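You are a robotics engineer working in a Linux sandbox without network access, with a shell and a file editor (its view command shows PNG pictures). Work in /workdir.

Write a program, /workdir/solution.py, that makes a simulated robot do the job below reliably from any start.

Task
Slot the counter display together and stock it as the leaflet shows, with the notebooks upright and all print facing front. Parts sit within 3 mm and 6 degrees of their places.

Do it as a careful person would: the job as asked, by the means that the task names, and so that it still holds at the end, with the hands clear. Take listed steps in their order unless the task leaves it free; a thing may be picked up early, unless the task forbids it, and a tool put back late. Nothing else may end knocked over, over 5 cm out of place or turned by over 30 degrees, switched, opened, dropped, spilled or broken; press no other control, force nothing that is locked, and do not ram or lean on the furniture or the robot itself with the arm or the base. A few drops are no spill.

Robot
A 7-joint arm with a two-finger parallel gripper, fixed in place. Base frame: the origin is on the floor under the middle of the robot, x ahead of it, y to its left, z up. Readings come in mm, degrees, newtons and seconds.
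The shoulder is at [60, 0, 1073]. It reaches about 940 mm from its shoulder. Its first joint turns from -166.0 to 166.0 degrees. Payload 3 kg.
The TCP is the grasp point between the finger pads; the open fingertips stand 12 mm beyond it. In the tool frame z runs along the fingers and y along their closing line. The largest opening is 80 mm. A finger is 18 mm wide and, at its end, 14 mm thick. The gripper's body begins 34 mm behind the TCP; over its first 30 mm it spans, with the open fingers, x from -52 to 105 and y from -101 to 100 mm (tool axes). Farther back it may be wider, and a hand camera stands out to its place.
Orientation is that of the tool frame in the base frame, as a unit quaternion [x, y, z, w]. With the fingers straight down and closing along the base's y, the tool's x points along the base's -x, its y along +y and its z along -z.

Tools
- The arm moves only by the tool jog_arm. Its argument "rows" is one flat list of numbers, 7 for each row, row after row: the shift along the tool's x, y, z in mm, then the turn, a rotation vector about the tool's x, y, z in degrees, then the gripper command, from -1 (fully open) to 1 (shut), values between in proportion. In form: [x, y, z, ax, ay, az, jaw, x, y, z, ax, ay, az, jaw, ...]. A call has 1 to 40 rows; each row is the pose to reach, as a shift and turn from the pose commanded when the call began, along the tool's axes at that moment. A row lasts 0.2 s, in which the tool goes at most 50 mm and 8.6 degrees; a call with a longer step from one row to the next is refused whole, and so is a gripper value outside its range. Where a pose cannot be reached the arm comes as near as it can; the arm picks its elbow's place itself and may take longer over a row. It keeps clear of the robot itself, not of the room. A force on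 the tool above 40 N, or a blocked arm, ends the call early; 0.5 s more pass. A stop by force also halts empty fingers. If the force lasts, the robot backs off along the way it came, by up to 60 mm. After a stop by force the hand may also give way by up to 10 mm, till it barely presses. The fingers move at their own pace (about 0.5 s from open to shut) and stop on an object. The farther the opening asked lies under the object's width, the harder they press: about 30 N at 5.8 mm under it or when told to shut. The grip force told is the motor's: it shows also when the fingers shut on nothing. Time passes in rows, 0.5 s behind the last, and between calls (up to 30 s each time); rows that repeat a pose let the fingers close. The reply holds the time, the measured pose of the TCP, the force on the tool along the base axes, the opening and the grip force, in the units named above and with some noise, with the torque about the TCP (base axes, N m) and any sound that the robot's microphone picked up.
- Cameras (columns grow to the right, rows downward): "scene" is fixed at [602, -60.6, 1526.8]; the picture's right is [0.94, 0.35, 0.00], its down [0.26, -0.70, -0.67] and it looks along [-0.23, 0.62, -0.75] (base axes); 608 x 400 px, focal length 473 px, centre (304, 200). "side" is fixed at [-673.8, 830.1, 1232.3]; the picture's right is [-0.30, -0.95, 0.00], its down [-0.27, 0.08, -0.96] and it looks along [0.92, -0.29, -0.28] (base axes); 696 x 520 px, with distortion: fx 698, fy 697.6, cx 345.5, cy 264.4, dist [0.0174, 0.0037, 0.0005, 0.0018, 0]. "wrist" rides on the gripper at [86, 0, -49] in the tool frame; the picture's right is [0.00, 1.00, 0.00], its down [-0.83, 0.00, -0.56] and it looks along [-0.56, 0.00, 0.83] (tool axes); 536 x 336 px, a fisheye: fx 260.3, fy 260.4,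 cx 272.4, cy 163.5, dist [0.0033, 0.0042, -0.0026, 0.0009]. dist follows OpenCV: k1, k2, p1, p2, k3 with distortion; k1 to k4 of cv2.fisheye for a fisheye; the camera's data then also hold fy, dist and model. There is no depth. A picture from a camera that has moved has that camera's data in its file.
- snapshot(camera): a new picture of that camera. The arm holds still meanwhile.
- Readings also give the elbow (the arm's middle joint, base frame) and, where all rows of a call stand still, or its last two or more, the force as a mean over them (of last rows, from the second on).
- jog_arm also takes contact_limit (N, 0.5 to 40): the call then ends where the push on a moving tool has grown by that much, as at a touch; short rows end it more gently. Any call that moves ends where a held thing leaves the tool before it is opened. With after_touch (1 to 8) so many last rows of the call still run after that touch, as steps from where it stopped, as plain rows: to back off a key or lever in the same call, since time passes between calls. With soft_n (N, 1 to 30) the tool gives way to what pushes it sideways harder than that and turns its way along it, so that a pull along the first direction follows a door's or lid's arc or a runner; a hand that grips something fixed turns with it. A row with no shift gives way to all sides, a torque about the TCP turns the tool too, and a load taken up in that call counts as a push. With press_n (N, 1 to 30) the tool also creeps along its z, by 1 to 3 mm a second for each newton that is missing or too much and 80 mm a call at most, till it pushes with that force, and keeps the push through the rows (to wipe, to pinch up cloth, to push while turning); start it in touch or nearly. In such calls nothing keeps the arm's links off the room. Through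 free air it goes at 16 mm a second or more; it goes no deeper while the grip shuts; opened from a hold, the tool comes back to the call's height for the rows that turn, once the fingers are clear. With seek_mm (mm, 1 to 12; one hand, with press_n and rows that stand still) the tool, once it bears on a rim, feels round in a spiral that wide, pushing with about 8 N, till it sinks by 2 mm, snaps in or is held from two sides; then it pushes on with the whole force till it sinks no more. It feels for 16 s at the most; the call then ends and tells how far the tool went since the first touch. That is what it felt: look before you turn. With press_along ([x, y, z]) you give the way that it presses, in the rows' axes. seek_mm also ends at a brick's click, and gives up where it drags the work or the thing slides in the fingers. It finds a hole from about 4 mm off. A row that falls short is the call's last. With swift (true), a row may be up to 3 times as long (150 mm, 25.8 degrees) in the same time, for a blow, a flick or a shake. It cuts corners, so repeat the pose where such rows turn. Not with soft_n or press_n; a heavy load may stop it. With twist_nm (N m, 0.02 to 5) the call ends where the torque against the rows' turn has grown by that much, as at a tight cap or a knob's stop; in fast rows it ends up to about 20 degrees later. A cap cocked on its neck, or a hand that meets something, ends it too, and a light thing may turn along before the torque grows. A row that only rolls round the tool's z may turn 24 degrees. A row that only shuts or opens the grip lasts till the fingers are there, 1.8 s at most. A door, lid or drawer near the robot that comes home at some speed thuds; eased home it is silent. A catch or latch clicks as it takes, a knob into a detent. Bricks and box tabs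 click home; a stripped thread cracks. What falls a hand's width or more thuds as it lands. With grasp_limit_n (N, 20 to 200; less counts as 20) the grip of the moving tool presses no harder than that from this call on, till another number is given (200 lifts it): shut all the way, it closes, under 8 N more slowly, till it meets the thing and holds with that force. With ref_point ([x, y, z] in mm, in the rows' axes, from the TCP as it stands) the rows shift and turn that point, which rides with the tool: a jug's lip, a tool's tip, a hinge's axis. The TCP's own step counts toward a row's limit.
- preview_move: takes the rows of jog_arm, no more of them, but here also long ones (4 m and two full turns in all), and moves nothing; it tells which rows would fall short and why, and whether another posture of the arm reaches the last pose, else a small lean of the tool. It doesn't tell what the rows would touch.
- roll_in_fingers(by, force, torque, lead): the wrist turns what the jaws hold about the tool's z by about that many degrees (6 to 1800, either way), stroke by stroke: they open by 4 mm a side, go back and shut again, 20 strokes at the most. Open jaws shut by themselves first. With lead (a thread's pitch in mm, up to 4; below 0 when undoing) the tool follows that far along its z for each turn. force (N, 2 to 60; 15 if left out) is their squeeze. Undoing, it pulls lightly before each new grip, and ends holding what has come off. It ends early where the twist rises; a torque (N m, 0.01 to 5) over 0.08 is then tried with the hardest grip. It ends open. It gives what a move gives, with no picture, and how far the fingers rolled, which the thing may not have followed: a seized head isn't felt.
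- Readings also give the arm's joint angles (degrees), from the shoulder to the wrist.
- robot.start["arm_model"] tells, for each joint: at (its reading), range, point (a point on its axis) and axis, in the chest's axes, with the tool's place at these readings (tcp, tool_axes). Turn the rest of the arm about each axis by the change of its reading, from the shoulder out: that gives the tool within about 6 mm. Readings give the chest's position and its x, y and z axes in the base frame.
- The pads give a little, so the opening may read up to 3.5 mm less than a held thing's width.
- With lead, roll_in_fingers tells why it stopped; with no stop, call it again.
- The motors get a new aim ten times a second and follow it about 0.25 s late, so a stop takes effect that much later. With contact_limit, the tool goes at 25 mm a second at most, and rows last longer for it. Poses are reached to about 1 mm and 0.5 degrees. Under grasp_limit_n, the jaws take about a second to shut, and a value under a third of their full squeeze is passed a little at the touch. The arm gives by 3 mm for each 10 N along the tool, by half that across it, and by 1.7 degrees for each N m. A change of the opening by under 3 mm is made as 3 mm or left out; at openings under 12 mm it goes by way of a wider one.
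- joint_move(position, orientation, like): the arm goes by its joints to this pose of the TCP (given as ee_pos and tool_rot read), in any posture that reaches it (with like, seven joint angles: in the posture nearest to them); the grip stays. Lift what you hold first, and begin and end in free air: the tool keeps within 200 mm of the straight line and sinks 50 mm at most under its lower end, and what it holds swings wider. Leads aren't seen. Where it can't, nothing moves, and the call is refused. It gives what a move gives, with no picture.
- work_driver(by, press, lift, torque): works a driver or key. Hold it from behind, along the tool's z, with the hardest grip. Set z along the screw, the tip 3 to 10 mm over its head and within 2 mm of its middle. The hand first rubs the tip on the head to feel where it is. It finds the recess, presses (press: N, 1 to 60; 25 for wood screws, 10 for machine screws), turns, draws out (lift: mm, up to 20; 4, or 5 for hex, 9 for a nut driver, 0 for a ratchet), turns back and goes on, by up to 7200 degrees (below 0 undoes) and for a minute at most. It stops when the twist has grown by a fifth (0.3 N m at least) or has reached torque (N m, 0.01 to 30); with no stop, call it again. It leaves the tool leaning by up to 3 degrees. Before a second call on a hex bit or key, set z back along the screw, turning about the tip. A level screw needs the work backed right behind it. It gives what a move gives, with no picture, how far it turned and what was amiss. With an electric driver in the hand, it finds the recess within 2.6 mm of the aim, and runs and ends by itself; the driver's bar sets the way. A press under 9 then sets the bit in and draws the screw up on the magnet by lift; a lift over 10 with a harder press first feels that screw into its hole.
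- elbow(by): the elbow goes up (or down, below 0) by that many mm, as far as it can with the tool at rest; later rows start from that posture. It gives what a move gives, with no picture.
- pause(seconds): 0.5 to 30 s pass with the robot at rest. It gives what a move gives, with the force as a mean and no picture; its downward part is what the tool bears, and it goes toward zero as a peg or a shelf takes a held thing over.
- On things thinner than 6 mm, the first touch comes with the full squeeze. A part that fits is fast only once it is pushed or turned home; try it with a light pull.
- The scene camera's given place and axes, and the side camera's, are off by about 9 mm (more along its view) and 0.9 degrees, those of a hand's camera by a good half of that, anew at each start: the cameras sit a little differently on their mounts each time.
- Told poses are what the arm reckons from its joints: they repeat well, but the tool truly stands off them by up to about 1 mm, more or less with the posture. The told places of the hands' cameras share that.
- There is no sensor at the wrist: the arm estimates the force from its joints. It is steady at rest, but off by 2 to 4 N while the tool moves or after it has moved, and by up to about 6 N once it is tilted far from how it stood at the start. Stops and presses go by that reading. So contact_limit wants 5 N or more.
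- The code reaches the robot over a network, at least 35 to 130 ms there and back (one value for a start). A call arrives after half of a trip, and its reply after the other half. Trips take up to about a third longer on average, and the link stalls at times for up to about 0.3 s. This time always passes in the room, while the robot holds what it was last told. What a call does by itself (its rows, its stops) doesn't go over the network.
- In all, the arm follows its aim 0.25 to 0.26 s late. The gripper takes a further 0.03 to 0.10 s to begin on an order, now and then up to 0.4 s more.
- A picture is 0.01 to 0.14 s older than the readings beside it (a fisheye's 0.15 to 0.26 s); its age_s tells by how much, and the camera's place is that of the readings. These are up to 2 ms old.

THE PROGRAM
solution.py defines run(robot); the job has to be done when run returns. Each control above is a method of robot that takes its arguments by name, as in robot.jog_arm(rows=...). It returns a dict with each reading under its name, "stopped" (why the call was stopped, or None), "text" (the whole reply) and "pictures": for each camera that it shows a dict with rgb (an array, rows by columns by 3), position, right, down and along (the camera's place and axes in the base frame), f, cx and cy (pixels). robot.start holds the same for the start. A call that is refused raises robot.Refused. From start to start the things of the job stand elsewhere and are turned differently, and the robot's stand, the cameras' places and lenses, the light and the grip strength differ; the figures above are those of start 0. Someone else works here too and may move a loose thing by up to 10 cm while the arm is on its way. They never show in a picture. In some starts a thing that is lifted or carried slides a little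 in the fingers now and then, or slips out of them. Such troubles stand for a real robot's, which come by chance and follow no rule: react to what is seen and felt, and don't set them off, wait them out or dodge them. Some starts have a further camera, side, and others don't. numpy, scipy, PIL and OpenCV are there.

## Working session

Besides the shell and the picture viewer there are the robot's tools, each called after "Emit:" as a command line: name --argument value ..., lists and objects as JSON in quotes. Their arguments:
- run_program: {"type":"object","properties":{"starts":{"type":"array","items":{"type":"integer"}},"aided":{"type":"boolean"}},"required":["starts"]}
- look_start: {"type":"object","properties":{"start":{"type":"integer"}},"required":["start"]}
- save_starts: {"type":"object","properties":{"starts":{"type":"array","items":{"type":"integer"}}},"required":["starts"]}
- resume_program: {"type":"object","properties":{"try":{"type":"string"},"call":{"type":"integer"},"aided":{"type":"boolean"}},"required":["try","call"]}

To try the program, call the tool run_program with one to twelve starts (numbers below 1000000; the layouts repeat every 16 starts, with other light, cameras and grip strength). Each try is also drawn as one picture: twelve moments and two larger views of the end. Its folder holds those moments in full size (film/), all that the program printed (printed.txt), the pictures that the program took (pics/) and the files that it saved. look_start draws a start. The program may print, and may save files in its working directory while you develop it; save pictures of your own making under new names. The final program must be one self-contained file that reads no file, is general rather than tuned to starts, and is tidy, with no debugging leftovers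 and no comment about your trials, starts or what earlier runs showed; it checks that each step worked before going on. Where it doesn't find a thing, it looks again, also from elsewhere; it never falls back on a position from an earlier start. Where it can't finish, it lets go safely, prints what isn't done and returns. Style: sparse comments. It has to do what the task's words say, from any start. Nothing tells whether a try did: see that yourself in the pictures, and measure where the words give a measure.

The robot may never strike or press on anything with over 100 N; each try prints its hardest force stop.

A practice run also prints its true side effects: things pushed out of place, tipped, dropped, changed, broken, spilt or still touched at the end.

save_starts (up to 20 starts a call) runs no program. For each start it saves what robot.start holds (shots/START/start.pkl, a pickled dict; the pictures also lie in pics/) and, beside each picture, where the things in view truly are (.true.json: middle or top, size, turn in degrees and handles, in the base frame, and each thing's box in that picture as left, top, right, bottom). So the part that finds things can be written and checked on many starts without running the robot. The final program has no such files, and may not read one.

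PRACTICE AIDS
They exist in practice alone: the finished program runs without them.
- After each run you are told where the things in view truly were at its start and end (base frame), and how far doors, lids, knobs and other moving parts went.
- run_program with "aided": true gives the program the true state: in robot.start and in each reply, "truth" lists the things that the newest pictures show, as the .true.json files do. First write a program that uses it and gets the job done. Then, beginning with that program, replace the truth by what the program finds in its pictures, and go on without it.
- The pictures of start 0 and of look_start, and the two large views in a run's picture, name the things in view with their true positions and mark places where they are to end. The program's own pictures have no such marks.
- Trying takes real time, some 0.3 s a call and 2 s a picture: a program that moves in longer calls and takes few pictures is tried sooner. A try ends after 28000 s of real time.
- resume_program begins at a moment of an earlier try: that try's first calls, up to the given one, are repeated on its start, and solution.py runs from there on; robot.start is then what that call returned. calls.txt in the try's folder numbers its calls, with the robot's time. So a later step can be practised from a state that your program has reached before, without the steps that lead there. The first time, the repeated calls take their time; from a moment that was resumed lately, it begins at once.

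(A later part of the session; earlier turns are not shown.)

View /workdir/runs/046_start3018/film.png

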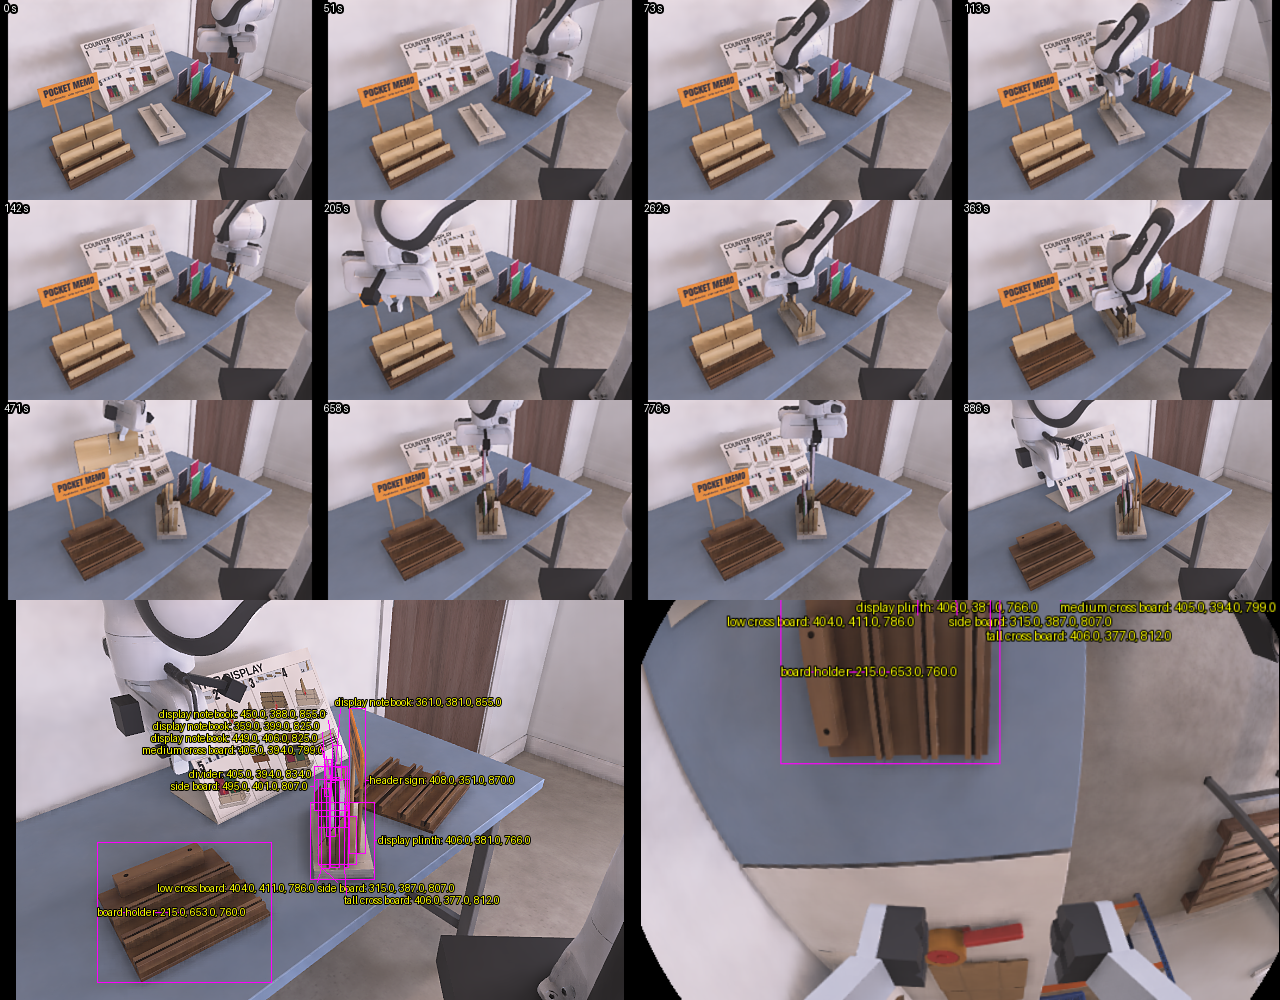

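```bash
cd /workdir; sed -n 1117,1420p solution.py
```

```text
# ---------------------------------------------------------------- handling the parts

CLEAR = TABLE + 285
FLAT = (5, 5, 0, 0, 0, 3)
UNSURE = (2, 1.5, 3, 2, 1.5, 1)
IN_PLANE = np.array([1, 0, 1, 0, 1, 0])
NARROW = (-85, 40, 310), (0, 0, 400), (85, 40, 310), (175, -20, 310)  # turn, distance back and height of the hand
WIDE = (-85, 85, 305), (0, 75, 305), (85, 85, 305), (175, 60, 305)

HALF_TURN = standing(0, 0, 0, 180)
LEAN = 12.0
ROCK = 14.0


class Step:
    """Where a part goes and how it may be held.

    Shifted by beside, its foot would land on something entry mm above the seat. mouth tells how it gets
    in: "slot" is a plain one, "stepped" has one wall higher than the other, others are chamfered.
    """

    def __init__(self, part, base, seat, entry, beside, grasps, mouth=None, turnable=False):
        self.part, self.base, self.seat, self.entry, self.beside = part, base, seat, entry, beside
        self.grasps, self.mouth, self.hover = grasps, mouth, (*beside, entry + SLACK + 12)
        self.turns = [np.eye(4)] + [HALF_TURN] * turnable

    def leaning(self, side, shift, share=1.0):
        """The part's pose in the base when it leans, with the foot's lower edge shifted from the mouth."""
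        toe = np.array([0, side * self.part.corners[:, 1].max(), 0])
        return self.seat @ pose(toe + shift + (0, 0, self.entry), (-side * share * LEAN, 0, 0)) @ pose(-toe)


def grasp(x, z, side, y=0.0, tilt=0.0):
    """The hand's pose in a part's frame, with the camera towards side * x."""
    return pointing_down((x, y, z), 90 + 90 * side, tilt)


def width(part, hold):
    """How wide the part is between the pads."""
    return np.ptp(carry(inverse(hold), part.slab)[:, 1])


def straighten(part, height=0.0):
    """Takes the lean out of the pose of a part in a groove, as the fingers will."""
    if part.parent:
        nudge(part, (0, 0, 0, -offset(part)[3], 0, 0), (0, 0, height))


def grasps_at(*places):
    return [grasp(x, z, side) for x, z in places for side in (1, -1)]


def leaflet_steps(scene):
    plinth, steps = scene.plinth, []
    for side, s in zip(scene.sides, (-1, 1)):
        steps.append(Step(side, plinth, standing(s * SLOT_X, SLOT_Y, 8, 90), 14, (0, -5.5 * s),
                          grasps_at((8, 88), (14, 100)), "slot"))
    for board, y, entry, beside, z in zip(scene.boards, (-PITCH, 0, PITCH), (58.6, 84, 104), (-3, -3, 6), (42.5, 68.5, 88)):
        steps.append(Step(board, plinth, standing(0, SLOT_Y + y, PLINTH_TOP), entry, (6, beside),
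                          [grasp(30 * s, z, s) for s in (1, -1)], "stepped" if beside < 0 else None, turnable=True))
    steps[-1].grasps = [grasp(end * x, 87, side * end, tilt=side * tilt)
                        for x, tilt in ((30, 0), (40, 16), (30, 24), (62, 0)) for side in (1, -1) for end in (1, -1)]
    steps.append(Step(scene.divider, plinth, standing(0, SLOT_Y, 42, 90), 80, (7, 7), grasps_at((12, 96))))
    books = {book.name.split()[0]: book for book in scene.notebooks}
    for colour, x, row in (("green", 45, 0), ("red", -45, 0), ("blue", -45, 1), ("black", 45, 1)):
        seat = standing(x, SLOT_Y + PITCH * (row - 0.5), (PLINTH_TOP, 52)[row])
        steps.append(Step(books[colour], plinth, seat, (82, 74)[row], (np.sign(x) * 10, 3 * row),
                          grasps_at((2, (100, 111)[row]), (2, 111))))
    steps.append(Step(scene.header, plinth, standing(0, HOLE_Y, 8), 14, (0, 10),
                      [grasp(x, 216, s, -POST_Y) for x in (0, 45, -45) for s in (1, -1)]))
    return steps


class Handler:
    """Finds the things and moves parts between the holders and the display."""

    def __init__(self, robot):
        self.robot, self.arm, self.scene = robot, Arm(robot), Scene()
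        self.steps = leaflet_steps(self.scene)
        self.homes = {part: (part.parent, part.rest) for part in self.scene.parts}
        self.homes[self.scene.boards[2]] = self.homes[self.scene.boards[0]]
        self.dragged, self.done, self.sure_hold, self.doubted = {}, [], True, np.eye(4)

    # ------------------------------------------------------------ looking

    def overview(self, azimuth, r=520):
        return self.look_from(pointing_down(polar(azimuth, r, max(TABLE + 390, self.height())), azimuth, -10))

    def look_from(self, hand):
        self.rise()
        self.arm.sweep(crossing(self.arm.pose, hand))
        self.arm.raise_elbow()
        return self.arm.look()

    def look_round(self, centre, stations=WIDE):
        """Pictures of a place on the table from all sides."""
        return [self.look_from(pointing_down(carry(standing(*centre[:2], TABLE, yaw), (-back, 0, z)), yaw, -8))
                for turn, back, z in stations for yaw in [bearing(centre) + turn]]

    def survey(self):
        scene, fixed = self.scene, self.robot.start["pictures"]["scene"]
        eye, along = np.array(fixed["position"]), np.array(fixed["along"])
        middle = bearing(eye + along * (TABLE - eye[2]) / along[2])
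        self.arm.grip(80)
        views = [self.overview(middle + turn) for turn in (30, 0, -30)]
        further = [(middle + turn, r) for turn, r in ((-60, 520), (60, 520), (15, 620), (-15, 420), (95, 520), (-95, 520))]
        for base in scene.bases:
            while not find(scene, views[-4:], base, calibrated=base is not scene.plinth):
                if further:
                    azimuth, r = further.pop(0)
                    views.append(self.overview(np.clip(azimuth, -150, 150), r))
                elif base is scene.leaflet:
                    break
                else:
                    raise Trouble(f"the {base.name} was not found")
            if base is scene.plinth:
                self.calibrate()
        scene.table = table_top(scene, views)

    def calibrate(self):
        """Finds how the camera sits on the hand from pictures of the plinth and the fingers taken all round."""
        scene, arm, plinth = self.scene, self.arm, self.scene.plinth
        for _ in range(3):
            shots = self.look_round(plinth.world[:3, 3], NARROW)
            error = np.mean([twist(inverse(v.read @ arm.mount) @ v.told) for v in shots], 0)
            arm.mount = arm.mount @ pose(error[:3], error[3:])
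            for view in shots:
                view.hand = view.told @ inverse(arm.mount)
            freedom = {plinth: FLAT, arm.lens: MOUNT}
            refine(scene, shots, freedom, (8, 6, 4, 3, 2, 1))
            sets = refine(scene, shots, freedom, (5, 4, 3, 2, 1, 0.7), also=[scene.hand])
            if min(edges.support(plinth) for edges in sets) > 0.62:
                return
            arm.lens.local = np.eye(4)
            find(scene, shots[-1:], plinth, calibrated=False)
        raise Trouble("the plinth was lost from sight")

    def track(self, view, base, span=10, enough=0.58):
        """Updates the poses of a standing thing and its parts from a view; gives the edges if it was seen there."""
        group = self.scene.group(base)
        before = [body.local for body in group]
        fits = [(enough, None, before)]
        for reach in (0, span):
            if reach:
                search(self.scene, view, base, (reach, reach, 0, 0, 0, reach / 2))
            edges, = refine(self.scene, [view], {body: FLAT if body is base else body.play for body in group}, (3, 2, 1, 0.7))
            fits.append((edges.support(), edges, [body.local for body in group]))
            for body, local in zip(group, before):
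                body.local = local
            if fits[-1][0] > 0.72:
                break
        _, edges, best = max(fits, key=lambda fit: fit[0])
        for body, local in zip(group, best):
            body.local = local
        return edges

    def doubt(self, thing):
        """Breaks off for a new look from above, unless such a look has just found the thing in the same place."""
        if np.abs(thing.world - self.doubted).max() > 4:
            self.doubted = thing.world
            raise Trouble(f"the {thing.name} may have been moved")

    def look_closely(self, base):
        if not self.track(self.arm.look(), base, 5, 0.48):
            self.doubt(base)

    def locate(self, base):
        """Checks from above where a thing stands, and looks for it if it has been moved."""
        view = self.arm.look()
        if self.track(view, base):
            return
        if find(self.scene, [view], base):
            return
        centre = base.world[:3, 3]
        for turn, r in ((0, -90), (10, -150), (-10, -30)):
            if find(self.scene, [self.overview(bearing(centre) + turn, min(radius(centre) + r, 660))], base):
                return
        raise Trouble(f"the {base.name} was not found")

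    # ------------------------------------------------------------ ways

    def cloud(self, without=None, above=15):
        points = np.vstack([carry(b.world, b.skin) for b in self.scene.others(without)] + [np.zeros((0, 3))])
        return points[points[:, 2] > TABLE + above]

    def load(self):
        held = self.arm.held
        return held and (held, held.local)

    def height(self, load=None):
        """The hand's height for travelling above everything."""
        load = load or self.load()
        if not load:
            return CLEAR + 50
        hang = carry(load[1], load[0].corners)[:, 2].max()
        return max(CLEAR + 50, hang + (TABLE + 205 if load[0] is self.scene.header else CLEAR))

    def rise(self):
        here = self.arm.pose
        if here[2, 3] < self.height() - 15:
            way = way_out(here, self.height(), self.cloud(), self.load())[0]
            self.arm.move(*(way[1:] or [pulled_in(shifted(here, z=self.height() - here[2, 3]))]), step=30)

    def travel(self, goal):
        """Goes to where the hand can come down to goal from. A part is carried no higher than it must be."""
        here, cloud, load, top = self.arm.pose, self.cloud(), self.load(), self.height()
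        lowest = max(here[2, 3], goal[2, 3]) if load and self.scene.leaflet.local is not None else top
        for height in [*np.arange(lowest, top, 30), top]:
            up, down = (way_out(end, height, cloud, load)[0] for end in (here, goal))
            across = crossing(up[-1], down[-1])
            if way_clearance(up[-1:] + across, cloud, load, 7) > 7:
                break
        self.arm.move(*up[1:], step=30)
        self.arm.sweep(across)
        if not load:
            self.arm.raise_elbow()

    def approach(self, base, goal):
        """Travels to base, checks where it stands and comes down to goal, given in its frame."""
        for _ in range(3):
            planned = base.world @ goal
            self.travel(planned)
            self.locate(base)
            if np.linalg.norm((base.world @ goal - planned)[:3, 3]) < 12 and np.linalg.norm((self.arm.pose - planned)[:2, 3]) < 200:
                break
        self.descend(base.world @ goal)

    def descend(self, goal):
        way, gap = way_out(goal, self.arm.pose[2, 3], self.cloud(), self.load())
        if gap < -1:
            raise Trouble("there is no clear way down")
        self.arm.move(*way[::-1], step=25)

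    def lift_for(self, part):
        """How far a part must be raised to be free of its holder."""
        return SLACK + (42 if part is self.scene.header else 25)

    def opening_for(self, part):
        return 18 if part in self.scene.notebooks else 13

    def above(self, part, hold):
        """The hand's pose, in the part's frame, with the fingertips just clear of its top."""
        return shifted(hold, z=part.corners[:, 2].max() - hold[2, 3] + 19)

    def reach_clearance(self, part, hold):
        cloud, clear = self.cloud(part), part.world @ self.above(part, hold)
        gap = way_clearance([part.world @ hold, clear], cloud)
        return min(gap, way_out(clear, self.height(), cloud)[1]) if gap > 0 else gap

    def pick_clearance(self, part, hold):
        cloud, hand, load = self.cloud(part), part.world @ hold, (part, inverse(hold))
        lifted = shifted(hand, z=self.lift_for(part))
        gap = min(way_clearance([hand, lifted], cloud), self.reach_clearance(part, hold))
        return min(gap, way_out(lifted, self.height(load), cloud, load)[1]) if gap > 0 else gap

    def lean_side(self, step, hold):
        """The side that a part can best lean to as it enters its slot, and the room there."""
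        cloud = self.cloud(step.part)
        sides = [np.sign(step.beside[1])] if step.base is self.scene.plinth else [1, -1]  # the riser is close on the inside
        return max((way_clearance([step.base.world @ step.leaning(side, (0, 0, -2)) @ hold], cloud), side) for side in sides)[::-1]

    def place_clearance(self, step, hold):
        cloud, load = self.cloud(step.part), (step.part, inverse(hold))
        hand, hover = step.base.world @ step.seat @ hold, step.base.world @ step.seat @ pose(step.hover) @ hold
        gap = way_clearance([hand, shifted(hand, z=step.entry), hover], cloud)
        if step.mouth == "slot":
            gap = min(gap, self.lean_side(step, hold)[1])
        return min(gap, way_out(hover, self.height(load), cloud, load)[1]) if gap > 0 else gap

    def choose(self, step):
        """The room at both ends with the first grasp that has enough, or else with the roomiest; and that grasp."""
        best = (-99, -99, None)
        for rank, hold in enumerate(step.grasps):
            gap = self.pick_clearance(step.part, hold)
            if min(gap, 7) - 0.4 * rank > best[0] and gap > 0:
                gap = min(gap, max(self.place_clearance(step, turn @ hold) for turn in step.turns))
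                best = max(best, (min(gap, 7) - 0.4 * rank, gap, hold), key=lambda option: option[0])
            if best[0] > 7 - 0.4 * (rank + 1):
                break
        return best[1:]

    def choose_pull(self, step):
        """The room for drawing a board along its groove from under the header's sign, the grasp and the new pose."""
        board, best = step.part, (-99, None, None)
        start = board.local
        for end in (1, -1):
            goal = pose((end * 85 - start[0, 3], 0, 0)) @ start
            for (x, tilt), side in itertools.product(((85, 32), (87, 36), (88, 40)), (1, -1)):
                hold = grasp(end * x, 86, side * end, tilt=side * tilt)
                gap = self.reach_clearance(board, hold)
                board.local = goal
                if gap > max(best[0], 0):
                    ahead = carry(inverse(board.world), self.cloud(board)) * (end, 1, 1)
                    gap = min(gap, self.reach_clearance(board, hold), box_distance(ahead, (40, -2, 0), (104, 2, 100)) - 4)
                if gap > max(best[0], 0):
                    best = max(best, (min(gap, self.choose(step)[0]), hold, goal), key=lambda option: option[0])
                board.local = start
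                if best[0] > 3:
                    return best
        return best

    # ------------------------------------------------------------ handling

    def enclose(self, part, hold):
```

```bash
cd /workdir; sed -n 1420,1720p solution.py
```

```text
    def enclose(self, part, hold):
        """Brings the open fingers round a part that stands in a holder or in the display."""
        arm, base = self.arm, part.parent
        arm.grip(self.opening_for(part) + 12)
        self.approach(base, part.local @ self.above(part, hold))
        self.look_closely(base)
        straighten(part, hold[2, 3] / 2)
        arm.move(part.world @ self.above(part, hold), step=10)
        if not arm.feel(part.world @ hold, force=7, step=3):
            arm.move(part.world @ self.above(part, hold), step=10)
            part.put(None, part.world)
            raise Trouble(f"the fingers met something at the {part.name}")

    def take(self, part, hold):
        self.enclose(part, hold)
        self.close_on(part, hold)

    def close_on(self, part, hold):
        arm, opening = self.arm, self.arm.opening
        arm.grip(0)
        if arm.opening < 2 or not -4 < arm.opening - width(part, hold) < 2.5:
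            arm.grip(opening)
            raise Trouble(f"the {part.name} was missed")
        taken = twist(inverse(hold) @ inverse(part.world) @ arm.pose) * IN_PLANE
        arm.held, self.sure_hold = part, part.parent is not None
        part.put(self.scene.hand, inverse(hold @ pose(taken[:3], taken[3:])))

    def aim(self, frame, foot):
        """The hand's pose that brings the held part's foot to a point in frame; a slight tilt is left as it is."""
        part, here = self.arm.held, self.arm.pose
        goal = frame @ inverse(part.local)
        if np.linalg.norm(twist(inverse(goal) @ here)[3:]) < 0.55:
            goal[:3, :3] = here[:3, :3]
        return shifted(goal, *(carry(frame, foot) - carry(goal, part.local[:3, 3])))

    def foot(self, frame):
        return carry(inverse(frame) @ self.arm.pose, self.arm.held.local[:3, 3])

    def correct_hold(self, step, frame):
        """Takes it that the held part rests beside the mouth; gives how far it has slid down in the fingers."""
        part, slide = self.arm.held, self.foot(frame)[2] - step.entry - 0.5
        part.put(part.parent, part.local @ pose((0, 0, -slide)))
        return slide

    def has_slid(self, step, frame):
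        """Lowers the part beside the mouth: if it touches early, it hangs lower in the fingers than it did."""
        touched = not self.arm.sound(self.aim(frame, (*step.beside, step.entry + (4 if self.sure_hold else -6))))
        slide = self.correct_hold(step, frame) if touched else 0
        if self.foot(frame)[2] < step.entry + 2:
            self.arm.move(self.aim(frame, (*step.beside, step.entry + 4)), step=4)
        return slide > 3.5

    def toe_in(self, step, frame):
        """Sets the foot's edge into a plain slot with the part leaning, slides it to the wall and rights it."""
        arm, part, half = self.arm, step.part, step.part.corners[:, 1].max()
        side = self.lean_side(step, inverse(part.local))[0]
        for x, y in ((0, 0), (1.2, 0), (-1.2, 0), (0, 1), (0, -1), (2.4, 0.5), (-2.4, -0.5)):
            first, *rest = (step.base.world @ step.leaning(side, (x, y + side * across, z), share) @ inverse(part.local)
                            for across, z, share in ((-half, 4, 1), (-half, -2, 1), (4, -2.5, 1), (2, -5, 0), (1, -7, 0)))
            arm.move(first, step=8)
            arm.feel(*rest[:2], force=10, step=1)
            arm.feel(*rest[2:], force=8, step=2.5)
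            if self.foot(frame)[2] < step.entry - 4.5:
                return True
            if self.foot(frame)[2] > step.entry + 1.8:
                self.correct_hold(step, frame)
            arm.move(shifted(arm.pose, z=7), step=4)
        return False

    def enter(self, step, frame):
        """Brings the part from beside the mouth into it; tells whether that worked."""
        if step.mouth == "slot":
            return self.toe_in(step, frame)
        if step.mouth == "stepped":
            x, z = step.beside[0], step.entry
            feet = (x, 1.3, z + 4), (x, 1.3, z - 3), (x, 0.3, z - 8), (x, 0.3, z - 24)
            self.arm.feel(*[self.aim(frame, foot) for foot in feet], force=9)
            self.arm.feel(self.aim(frame, (0, 0, self.foot(frame)[2])))
        else:
            self.arm.move(self.aim(frame, (0, 0, step.entry + 4)), step=4)
        return True

    def probes(self, part, height):
        """The offsets at which to try again when a part sticks so high above its seat."""
        if part is self.scene.header:
            grid = [(1.8 * i + 0.9 * (j % 2), 1.4 * j) for j in range(-3, 4) for i in range(-12, 13) if abs(i) < 4 or j == 0]
            return sorted(grid, key=lambda offset: np.hypot(offset[0], 1.2 * offset[1]))[1:]
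        along = [(1.3 * s * k, 0) for k in range(1, 7) for s in (1, -1)]
        across = [(1.3 * i, 0.9 * j) for i, j in ((0, 1), (0, -1), (1, 1), (-1, -1), (1, -1), (-1, 1), (0, 2), (0, -2))]
        return along[:6] + across[:2] + along[6:] + across[2:] if height < 26 else across[:2] + along[:2] + across[2:] + along[2:]

    def push_home(self, step, frame):
        """Lowers the held part onto its seat, feeling round where it sticks; tells whether it got there."""
        arm, left, lowest = self.arm, [], np.inf
        centre = aside = self.foot(frame)[:2] * (step.mouth == "slot")
        while True:
            arm.feel(*[self.aim(frame, (*aside, z)) for z in (self.foot(frame)[2], -4)])
            foot = self.foot(frame)
            if foot[2] < (35 if step.base is self.scene.plinth and step.part in self.scene.notebooks else 4):
                return True
            if foot[2] < lowest - 4:
                centre, lowest = foot[:2] if foot[2] < step.entry - 6 else aside, foot[2]
                left = self.probes(step.part, lowest)
            if not left:
                return False
            aside = centre + left.pop(0)
            arm.move(shifted(arm.pose, z=5), step=4)

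    def place(self, step):
        arm, part, base = self.arm, step.part, step.base
        turn = max(step.turns, key=lambda turn: self.place_clearance(step, turn @ inverse(part.local)))
        part.put(part.parent, part.local @ turn)
        self.approach(base, step.seat @ pose(step.hover) @ inverse(part.local))
        self.look_closely(base)
        frame = base.world @ step.seat
        arm.move(self.aim(frame, step.hover), step=6)
        if self.has_slid(step, frame) and base is self.scene.plinth and part not in self.scene.notebooks + [self.scene.header]:
            trouble = f"the {part.name} has slid in the fingers"
        elif self.enter(step, frame) and self.push_home(step, frame):
            return self.release(base, step.seat)
        else:
            trouble = f"the {part.name} does not go in"
        self.sure_hold = False
        arm.move(shifted(arm.pose, z=step.hover[2] - self.foot(frame)[2]), step=5)
        raise Trouble(trouble)

    def release(self, base, seat):
        arm, part = self.arm, self.arm.held
        hold, arm.held = inverse(part.local), None
        part.put(base, seat)
        self.withdraw(part, hold)

    def withdraw(self, part, hold):
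        self.arm.grip(self.opening_for(part))
        self.arm.move(shifted(self.arm.pose, z=max(self.above(part, hold)[2, 3] - hold[2, 3], 15) + 6), step=8)

    def look_at(self, part):
        """Takes a picture of a standing part's face from nearby."""
        arm, cloud, here = self.arm, self.cloud(), self.arm.pose
        front = -part.world[:3, 1]
        ways = [[here, shifted(here, z=up), shifted(here, *(side * 55 * front + (0, 0, up)))]
                for up in (25, 60, 100) for side in (1, -1)]
        way = next((w for w in ways if way_clearance(w, cloud, enough=8) > 8), None)
        if way:
            arm.move(*way[1:], step=25)
        else:
            self.rise()
        return arm.look()

    def is_home(self, step):
        """Whether a part is in its place in the display, either way round if it may be; it then belongs to the plinth."""
        local = inverse(step.base.world) @ step.part.world
        for seat in (step.seat @ turn for turn in step.turns):
            off = twist(inverse(seat) @ local)
            if np.abs(off[:2]).max() < 4 and -6 < off[2] < 4 and np.linalg.norm(off[3:]) < 6:
                step.part.put(step.base, seat)
                step.part.local = local
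                return True
        return False

    def is_seated(self, step, view):
        part = step.part
        part.local = part.rest
        if not self.track(view, step.base, 8, 0.48):
            return False
        search(self.scene, view, part, (2, 0, 6, 4, 0, 0))
        edges, = refine(self.scene, [view], {part: UNSURE}, (2, 1, 0.7))
        return edges.support() > 0.45 and self.is_home(step)

    def confirm(self, step):
        """Checks that a part that was let go sits in its place, looking from all sides if in doubt."""
        part = step.part
        if self.is_seated(step, self.look_at(part)):
            return
        if not any(self.is_seated(step, view) for view in self.look_round(part.world[:3, 3])):
            part.put(None, part.world)
            raise Trouble(f"the {part.name} is not in its place")

    def stand_up(self, step):
        """The sign's weight tips the header forward unless its feet touch the front of their holes.

        Rocking it back between loose fingers levers them there; it is then eased upright.
        """
        header = step.part

        def room(hold):
            upright = inverse(header.local) @ header.rest
            return min(5, *(self.reach_clearance(header, upright @ shifted(hold, y=y)) for y in (-5, ROCK)))

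        for tries_left in range(4, -1, -1):
            if abs(offset(header)[3]) < 1:
                return
            hold = max(step.grasps, key=room)
            if room(hold) < 0 or not tries_left:
                return print("The header leans a little in its holes.")
            self.enclose(header, hold)
            header.local = header.rest
            self.arm.grip(7)
            self.arm.move(header.world @ shifted(hold, y=ROCK), header.world @ hold, step=2)
            self.withdraw(header, hold)
            self.confirm(step)

    def handle(self, base, goal):
        """The hold, on the plinth's riser or a holder's rails, with most room for sliding it to goal; and that room."""
        if base is self.scene.plinth:
            holds = [grasp(x * side, 42, side, -4.5) for x in (-20, 20) for side in (1, -1)]
        else:
            holds = [grasp(x, 23, side, y) for y in (-90, -35) for x in (0, -70, 70) for side in (1, -1)]
        start, gaps = base.local, np.full(len(holds), 10.0)
        for base.local in (goal, start):
            cloud = self.cloud()
            for k, hold in enumerate(holds):
                hand = base.world @ hold
                gaps[k] = min(gaps[k], way_clearance([hand, shifted(hand, z=40)], cloud, enough=0))
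                if gaps[k] > 0:
                    gaps[k] = min(gaps[k], way_out(shifted(hand, z=40), self.height(), cloud)[1])
        return holds[gaps.argmax()], gaps.max()

    def drag(self, base, goal):
        """Slides the plinth or a holder over the table."""
        arm, width = self.arm, 10 if base is self.scene.plinth else 21
        hold, gap = self.handle(base, goal)
        if gap < 1:
            raise Trouble(f"there is no room to move the {base.name}")
        arm.grip(width + 15)
        self.approach(base, shifted(hold, z=40))
        self.look_closely(base)
        arm.move(base.world @ shifted(hold, z=26), step=10)
        try:
            if not arm.feel(base.world @ hold, force=7, step=3):
                raise Trouble(f"the fingers met something at the {base.name}")
            arm.grip(0)
            if not -4 < arm.opening - width < 2:
                raise Trouble(f"the {base.name} was missed")
            self.dragged.setdefault(base, base.local)
            hold = inverse(base.world) @ arm.pose
            arm.feel(goal @ hold, force=20, step=4)
            moved = arm.pose @ inverse(hold)
            base.local = standing(*moved[:2, 3], TABLE, heading(moved))
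        finally:
            arm.grip(width + 15)
            arm.move(shifted(arm.pose, z=40), step=10)

    def may_slide(self, base, goal):
        others = np.vstack([carry(b.world, b.skin) for b in self.scene.others(base)])
        others = others[others[:, 2] < TABLE + 140] * (1, 1, 0)
        size = base.corners.max(0) * (1, 1, 0) + (0, 0, 50)
        gaps = [box_distance(carry(inverse(base.local + (goal - base.local) * share), others) * (1, 1, 0), -size, size)
                for share in (0, 0.3, 0.6, 1)]
        return min(gaps[1:]) > min(gaps[0], 6) and table_margin(self.scene.table, goal[:3, 3]) > 50

    def helpful_move(self, moves, works):
        """The first of the slides (thing, distance, turn from the way to the robot) after which works() holds."""
        for base, distance, turn in moves:
            start, a = base.local, np.radians(bearing(base.local[:3, 3]) + turn)
            short, goal = (shifted(start, -d * np.cos(a), -d * np.sin(a)) for d in (distance - 5, distance))
            free = self.may_slide(base, goal)
            for base.local in (short, goal):
                free = free and (base is not self.scene.plinth or self.leaves_room()) and works()
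            base.local = start
            if free and self.handle(base, goal)[1] > 2:
                return base, goal

    def make_room(self, plan, step):
        """Gives what plan finds for the step, first sliding something out of the way or nearer if need be."""
        straighten(step.part)
        moves = list(itertools.product(filter(None, [step.part.parent]), range(25, 146, 20), (0, 25, -25, 50, -50)))
        moves += itertools.product(self.scene.bases[:3], (25, 45, 70, 95, 120), range(0, 360, 30))
        moves.sort(key=lambda move: move[1] + 30 * (abs(wrap(move[2])) > 50))
        gap, *found = plan(step)
        move = gap < 1.5 and self.helpful_move(moves, lambda: plan(step)[0] > 1.5)
        if move:
            self.drag(*move)
            gap, *found = plan(step)
        if gap < 0:
            raise Trouble(f"there is no room to move the {step.part.name}")
        return found

    def leaves_room(self):
        """Whether the arm reaches all places in the display."""
        return all(any(in_reach(step.base.world @ step.seat @ pose((0, 0, z)) @ turn @ hold)
                       for hold in step.grasps for turn in step.turns)
                   for step in self.steps if step.part not in self.done for z in (0, step.hover[2]))

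    def transfer(self, step):
        self.take(step.part, *self.make_room(self.choose, step))
        self.arm.move(shifted(self.arm.pose, z=self.lift_for(step.part)), step=8)
        self.place(step)

    def draw_out(self, step):
        """Pulls the board under the header's sign along its groove, holding it aslant by an end."""
        board, holder = step.part, step.part.parent
        hold, goal = self.make_room(self.choose_pull, step)
        start = board.local
        self.take(board, hold)
        self.arm.feel(pose(holder.world[:3, :3] @ (goal - start)[:3, 3]) @ self.arm.pose, force=12, step=4)
        self.release(holder, standing(self.foot(holder.world)[0], start[1, 3], 8))


# ---------------------------------------------------------------- picking up a fallen part
```

```bash
cd /workdir; sed -n 1,314p solution.py
```

```text
"""Slots the counter display together and stocks it, guided by the wrist camera.

Lengths are mm and angles degrees. A part's own frame has x along its width, y through
its thickness (print faces -y) and z up from its foot.
"""
import contextlib
import functools
import itertools

import cv2
import numpy as np
from scipy.ndimage import gaussian_filter1d
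from scipy.spatial import ConvexHull, cKDTree
from scipy.spatial.transform import Rotation

TABLE = 740.0
SHOULDER = np.array([60.0, 0.0, 1073.0])

# Colours as they look beside the table's, which gives the white balance.
COLOURS = {
    "table": (110, 114, 126), "plinth": (190, 172, 160), "slot": (55, 47, 43), "face": (205, 165, 124),
    "edge": (116, 86, 66), "holder": (86, 63, 50), "orange": (245, 155, 70), "post": (185, 143, 113),
    "green": (72, 145, 100), "blue": (70, 92, 168), "red": (172, 46, 84), "black": (60, 56, 61),
    "pages": (190, 174, 178), "paper": (225, 205, 198), "pad": (60, 57, 58), "finger": (190, 182, 184),
}
MATERIALS = list(COLOURS)
PALETTE = np.array(list(COLOURS.values()), np.float32)


# ---------------------------------------------------------------- poses

def pose(shift=(0, 0, 0), turn=(0, 0, 0)):
    m = np.eye(4)
    m[:3, :3] = Rotation.from_rotvec(np.asarray(turn, float), degrees=True).as_matrix()
    m[:3, 3] = shift
    return m


def standing(x, y, z, yaw=0.0):
    return pose((x, y, z), (0, 0, yaw))


def shifted(m, x=0.0, y=0.0, z=0.0):
    return pose((x, y, z)) @ m


def inverse(m):
    return np.linalg.inv(m)


def carry(m, points):
    return np.asarray(points, float) @ m[:3, :3].T + m[:3, 3]


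def twist(m):
    return np.r_[m[:3, 3], Rotation.from_matrix(m[:3, :3]).as_rotvec(degrees=True)]


def heading(m):
    return np.degrees(np.arctan2(m[1, 0], m[0, 0]))


def bearing(p):
    return np.degrees(np.arctan2(p[1] - SHOULDER[1], p[0] - SHOULDER[0]))


def radius(p):
    return np.hypot(p[0] - SHOULDER[0], p[1] - SHOULDER[1])


def polar(azimuth, r, z):
    a = np.radians(azimuth)
    return np.array([SHOULDER[0] + r * np.cos(a), SHOULDER[1] + r * np.sin(a), z])


def wrap(angle):
    return (angle + 180) % 360 - 180


def unit(v):
    return v / (np.linalg.norm(v, axis=-1, keepdims=True) + 1e-9)


# ---------------------------------------------------------------- shapes

class Solid:
    """A convex piece; its faces across y have one material, the others another."""
    PLANES = 14

    def __init__(self, corners, face, rim=None):
        self.corners = np.array(corners, float)
        equations = ConvexHull(self.corners).equations
        planes = equations[np.unique(equations.round(3) + 0.0, axis=0, return_index=True)[1]]
        on = np.abs(self.corners @ planes[:, :3].T + planes[:, 3]) < 1e-3
        self.edges = [(self.corners[i], self.corners[j])
                      for i, j in itertools.combinations(range(len(on)), 2) if (on[i] & on[j]).sum() > 1]
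        self.planes = planes[np.arange(self.PLANES) % len(planes)]
        self.material = np.where(np.abs(self.planes[:, 1]) > 0.99, MATERIALS.index(face), MATERIALS.index(rim or face))


def plate(outline, y=(-2, 2), face="face", rim="edge"):
    return Solid([(x, side, z) for x, z in outline for side in y], face, rim)


def block(x, y, z, face, rim=None):
    return Solid(list(itertools.product(x, y, z)), face, rim)


def peg(x, y, rings, material, sides=12):
    turns = (np.arange(sides) + 0.5) * 2 * np.pi / sides
    return Solid([(x + r * np.cos(a), y + r * np.sin(a), z) for r, z in rings for a in turns], material)


def mirrored(outline):
    return [[(side * x, z) for x, z in outline] for side in (-1, 1)]


SLOT_X, SLOT_Y, HOLE_X, HOLE_Y, PLINTH_TOP = 90.0, -13.0, 60.0, 32.0, 22.0
PITCH, GAP = 17.0, 2.25
POST_Y = 5.75
GROOVES = -90, -35, 25, 90


def plinth_shape():
    top = (PLINTH_TOP, PLINTH_TOP + 0.02)
    solids = [block((-112, 112), (-55, 55), (0, PLINTH_TOP), "plinth")]
    for s in (-1, 1):
        solids += [block((s * 5, s * 84), (-9.5, 0.5), (PLINTH_TOP, 52), "plinth"),
                   block((s * SLOT_X - 2.3, s * SLOT_X + 2.3), (SLOT_Y - 25.3, SLOT_Y + 25.3), top, "slot"),
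                   peg(s * HOLE_X, HOLE_Y, [(4.3, z) for z in top], "slot")]
    return solids


def side_shape():
    a, b = PITCH - GAP, PITCH + GAP
    return [plate(outline) for outline in (
        [(-23.5, 0), (23.5, 0), (25, 1.5), (25, 14), (-25, 14), (-25, 1.5)],
        [(-34, 14), (34, 14), (34, 34), (-34, 34)],
        [(-34, 34), (-b, 34), (-b, 68), (-b - 1, 72.6), (-34, 52)],
        [(-a, 34), (-GAP, 34), (-GAP, 93), (-GAP - 1, 98), (1 - a, 82.4), (-a, 76)],
        [(GAP, 34), (a, 34), (a, 113), (a - 1, 118), (10, 118), (GAP + 1, 107.9), (GAP, 102)],
        [(b, 34), (34, 34), (34, 118), (b + 1, 118), (b, 113)])]


def cross_shape(height):
    a, b = SLOT_X - GAP, SLOT_X + GAP
    outlines = [[(1 - a, 0), (a - 1, 0), (a, 4), (a, 20), (-a, 20), (-a, 4)],
                [(-104, 20), (104, 20), (104, 36), (-104, 36)]]
    outlines += mirrored([(b + 1, 0), (104, 0), (104, 20), (b, 20), (b, 4)])
    outlines += mirrored([(GAP, 36), (104, 36), (104, height - 5), (99, height), (GAP + 1, height), (GAP, height - 4)])
    return [plate(outline) for outline in outlines]


def divider_shape():
    a, b = PITCH - GAP, PITCH + GAP
    outlines = [[(-30, 16), (30, 16), (30, 105), (0, 105), (-30, 40)]]
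    outlines += mirrored([(b + 1, 0), (30, 0), (30, 16), (b, 16), (b, 4)])
    outlines += mirrored([(GAP + 1, 0), (a - 1, 0), (a, 4), (a, 16), (GAP, 16), (GAP, 4)])
    return [plate(outline) for outline in outlines]


def notebook_shape(colour):
    layers = ((-4.05, -3.7), colour), ((-3.7, 3.7), "pages"), ((3.7, 4.05), colour)
    return [block((-34.5, 40.3), y, (0, 127), material) for y, material in layers]


def header_shape():
    solids = [block((-95, 95), (-2 - POST_Y, 2 - POST_Y), (178, 244), "orange")]
    for x in (-HOLE_X, HOLE_X):
        solids += [peg(x, 0, [(3.9, 4), (3.9, 214)], "post", 8), peg(x, 0, [(2, 0), (3.9, 4)], "post", 8)]
    return solids


def holder_shape(widths):
    solids = [block((-112, 112), (-110, 110), (0, 8), "holder")]
    for y, width in zip(GROOVES, widths):
        solids += [block((-108, 108), (y + s * width / 2, y + s * (width / 2 + 8)), (8, 24), "holder") for s in (-1, 1)]
    return solids


def leaflet_shape():
    lean = pose(turn=(-30, 0, 0))
    return [Solid(carry(lean, list(itertools.product((-213, 213), (0, 3), (0, 305)))), "paper")]


def finger_shape(opening):
    solids, g = [], opening / 2
    for s in (-1, 1):
        shank = ((8.1, -6), (15, -6), (18, -21), (27, -21), (18, -40), (27, -40))
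        solids += [block((-8.45, 8.45), (s * g, s * (g + 9.4)), (-5.95, 9.45), "pad"),
                   block((-8.45, 8.45), (s * (g + 9.4), s * (g + 14)), (-5.95, 9.45), "finger"),
                   Solid([(x, s * (g + y), z) for x in (-8.45, 8.45) for y, z in shank[:4]], "finger"),
                   Solid([(x, s * (g + y), z) for x in (-10, 10) for y, z in shank[2:]], "finger")]
    return solids


class Body:
    """A rigid thing, posed in its parent's frame. It may stand off its rest pose by about play."""

    def __init__(self, name, solids, parent=None, rest=None, play=(0.6, 0.3, 0.2, 1.5, 0.2, 0.2)):
        self.name, self.play, self.colour = name, play, MATERIALS[solids[0].material[np.abs(solids[0].planes[:, 1]).argmax()]]
        self.put(parent, rest)
        self.reshape(solids)

    def put(self, parent, rest):
        self.parent, self.rest, self.local = parent, rest, rest

    def reshape(self, solids):
        self.solids = solids
        self.planes = np.array([s.planes for s in solids])
        self.material = np.array([s.material for s in solids])
        self.corners = np.vstack([s.corners for s in solids])
        self.middle = (self.corners.min(0) + self.corners.max(0)) / 2
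        self.slab = self.corners  # what the fingers can hold
        self.edges = np.array([(a, b) for s in solids for a, b in s.edges if np.linalg.norm(b - a) > 1.5])
        self.skin = self.surface()

    def edge_points(self, eye, spacing, near):
        """Points along the edges with their directions, about spacing radians apart as seen from eye or from near."""
        a, b = self.edges[:, 0], self.edges[:, 1]
        eye = carry(inverse(self.world), eye)
        angle = np.minimum(np.linalg.norm(unit(a - eye) - unit(b - eye), axis=1), np.linalg.norm(a - b, axis=1) / near) / spacing
        count = np.where(angle > 0.3, np.ceil(angle).astype(int) + 1, 0)
        edge = np.repeat(np.arange(len(a)), count)
        share = (np.arange(len(edge)) - (np.cumsum(count) - count)[edge] + 1) / (count[edge] + 1)
        return a[edge] + share[:, None] * (b - a)[edge], unit(b - a)[edge]

    def surface(self, spacing=7.0):
        points = []
        for solid in self.solids:
            for a, b, c in solid.corners[ConvexHull(solid.corners).simplices]:
                n, m = (int(np.linalg.norm(d - a) / spacing * 2) + 1 for d in (b, c))
                u, v = np.meshgrid(np.linspace(0, 1, n + 1), np.linspace(0, 1, m + 1))
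                points.append((a + u[..., None] * (b - a) + v[..., None] * (c - a))[u + v < 1.001])
        points = np.vstack(points)
        return points[np.unique(np.floor(points / spacing), axis=0, return_index=True)[1]]

    @property
    def world(self):
        return self.local if self.parent is None else self.parent.world @ self.local

    def within(self, other):
        return self is other or (self.parent is not None and self.parent.within(other))


def cast(bodies, origin, rays):
    """Follows unit rays to the first surface: its distance, body, material and normal."""
    down = np.minimum(rays[:, 2], -1e-3)
    depth = (TABLE - origin[2]) / down
    owner, material = np.full(len(rays), -1), np.zeros(len(rays), int)
    normal = np.tile([0.0, 0.0, 1.0], (len(rays), 1))
    for index, body in enumerate(bodies):
        m = body.world
        start, along = carry(inverse(m), origin), rays @ m[:3, :3] + 1e-12
        t0, t1 = (body.corners.min(0) - start) / along, (body.corners.max(0) - start) / along
        near = np.flatnonzero(np.maximum(np.minimum(t0, t1).max(1), 0) <= np.maximum(t0, t1).min(1))
        if not len(near):
            continue
        slope = np.einsum("ni,spi->nsp", along[near], body.planes[..., :3])
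        t = -(body.planes[..., :3] @ start + body.planes[..., 3]) / slope
        entries = np.where(slope < 0, t, -np.inf)
        entry = entries.max(2)
        entry[(entry <= 0) | (entry > np.where(slope > 0, t, np.inf).min(2))] = np.inf
        solid, row = entry.argmin(1), np.arange(len(near))
        first = entry[row, solid] < depth[near]
        hit, solid, row = near[first], solid[first], row[first]
        face = entries[row, solid].argmax(1)
        depth[hit], owner[hit], material[hit] = entry[row, solid], index, body.material[solid, face]
        normal[hit] = body.planes[solid, face, :3] @ m[:3, :3].T
    return depth, owner, material, normal


class Scene:
    """What is known of the work place."""

    def __init__(self):
        self.plinth = Body("plinth", plinth_shape())
        self.book_holder = Body("book holder", holder_shape((4.8, 4.8, 9.6, 9.6)))
        self.board_holder = Body("board holder", holder_shape((4.8, 4.8, 4.8)) + [block((-80, 80), (75.5, 105), (8, 40), "holder")])
        self.leaflet = Body("leaflet", leaflet_shape())
        self.hand, self.opening, self.table = Body("hand", finger_shape(0)), -1, None
        books, boards = self.book_holder, self.board_holder
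        self.sides = [Body("side board", side_shape(), books, standing(x, -90, 8)) for x in (-58, 58)]
        self.divider = Body("divider", divider_shape(), books, standing(0, -35, 8))
        self.notebooks = [Body(colour + " notebook", notebook_shape(colour), books, standing(x, y, 8), (1.5, 1, 0.2, 1.5, 0.2, 1))
                          for colour, x, y in (("green", -57, 25), ("blue", 57, 25), ("black", -57, 90), ("red", 57, 90))]
        self.boards = [Body(name + " cross board", cross_shape(height), boards, standing(0, y, 8))
                       for name, height, y in (("low", 48, -90), ("medium", 74, -35), ("tall", 100, 25))]
        self.header = Body("header", header_shape(), boards, standing(0, 90, 8), (1, 1, 1, 1.5, 0.3, 0.5))
        self.header.slab = self.header.solids[0].corners
        for book in self.notebooks:
            book.slab = block((-40.3, 40.3), (-4.05, 4.05), (0, 127), "pages").corners
        self.parts = self.sides + self.boards + [self.divider] + self.notebooks + [self.header]
        self.bases = [self.plinth, books, boards, self.leaflet]

    def set_hand(self, where, opening):
        if opening != self.opening:
            self.hand.reshape(finger_shape(opening))
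            out = np.abs(self.hand.edges[..., 1]).max(1) - opening / 2
            self.hand.edges = self.hand.edges[(out > 1) & (out < 10)]  # only the pads' outer edges are sharp
            self.opening = opening
        self.hand.local = where

    def known(self):
        return [b for b in self.bases + self.parts + [self.hand]
                if b.local is not None and (b.parent is None or b.parent.local is not None)]

    def others(self, thing):
        return [b for b in self.known() if not (b.within(thing) or b.within(self.hand))]

    def group(self, base):
        return [b for b in self.bases + self.parts if b.within(base)]
```

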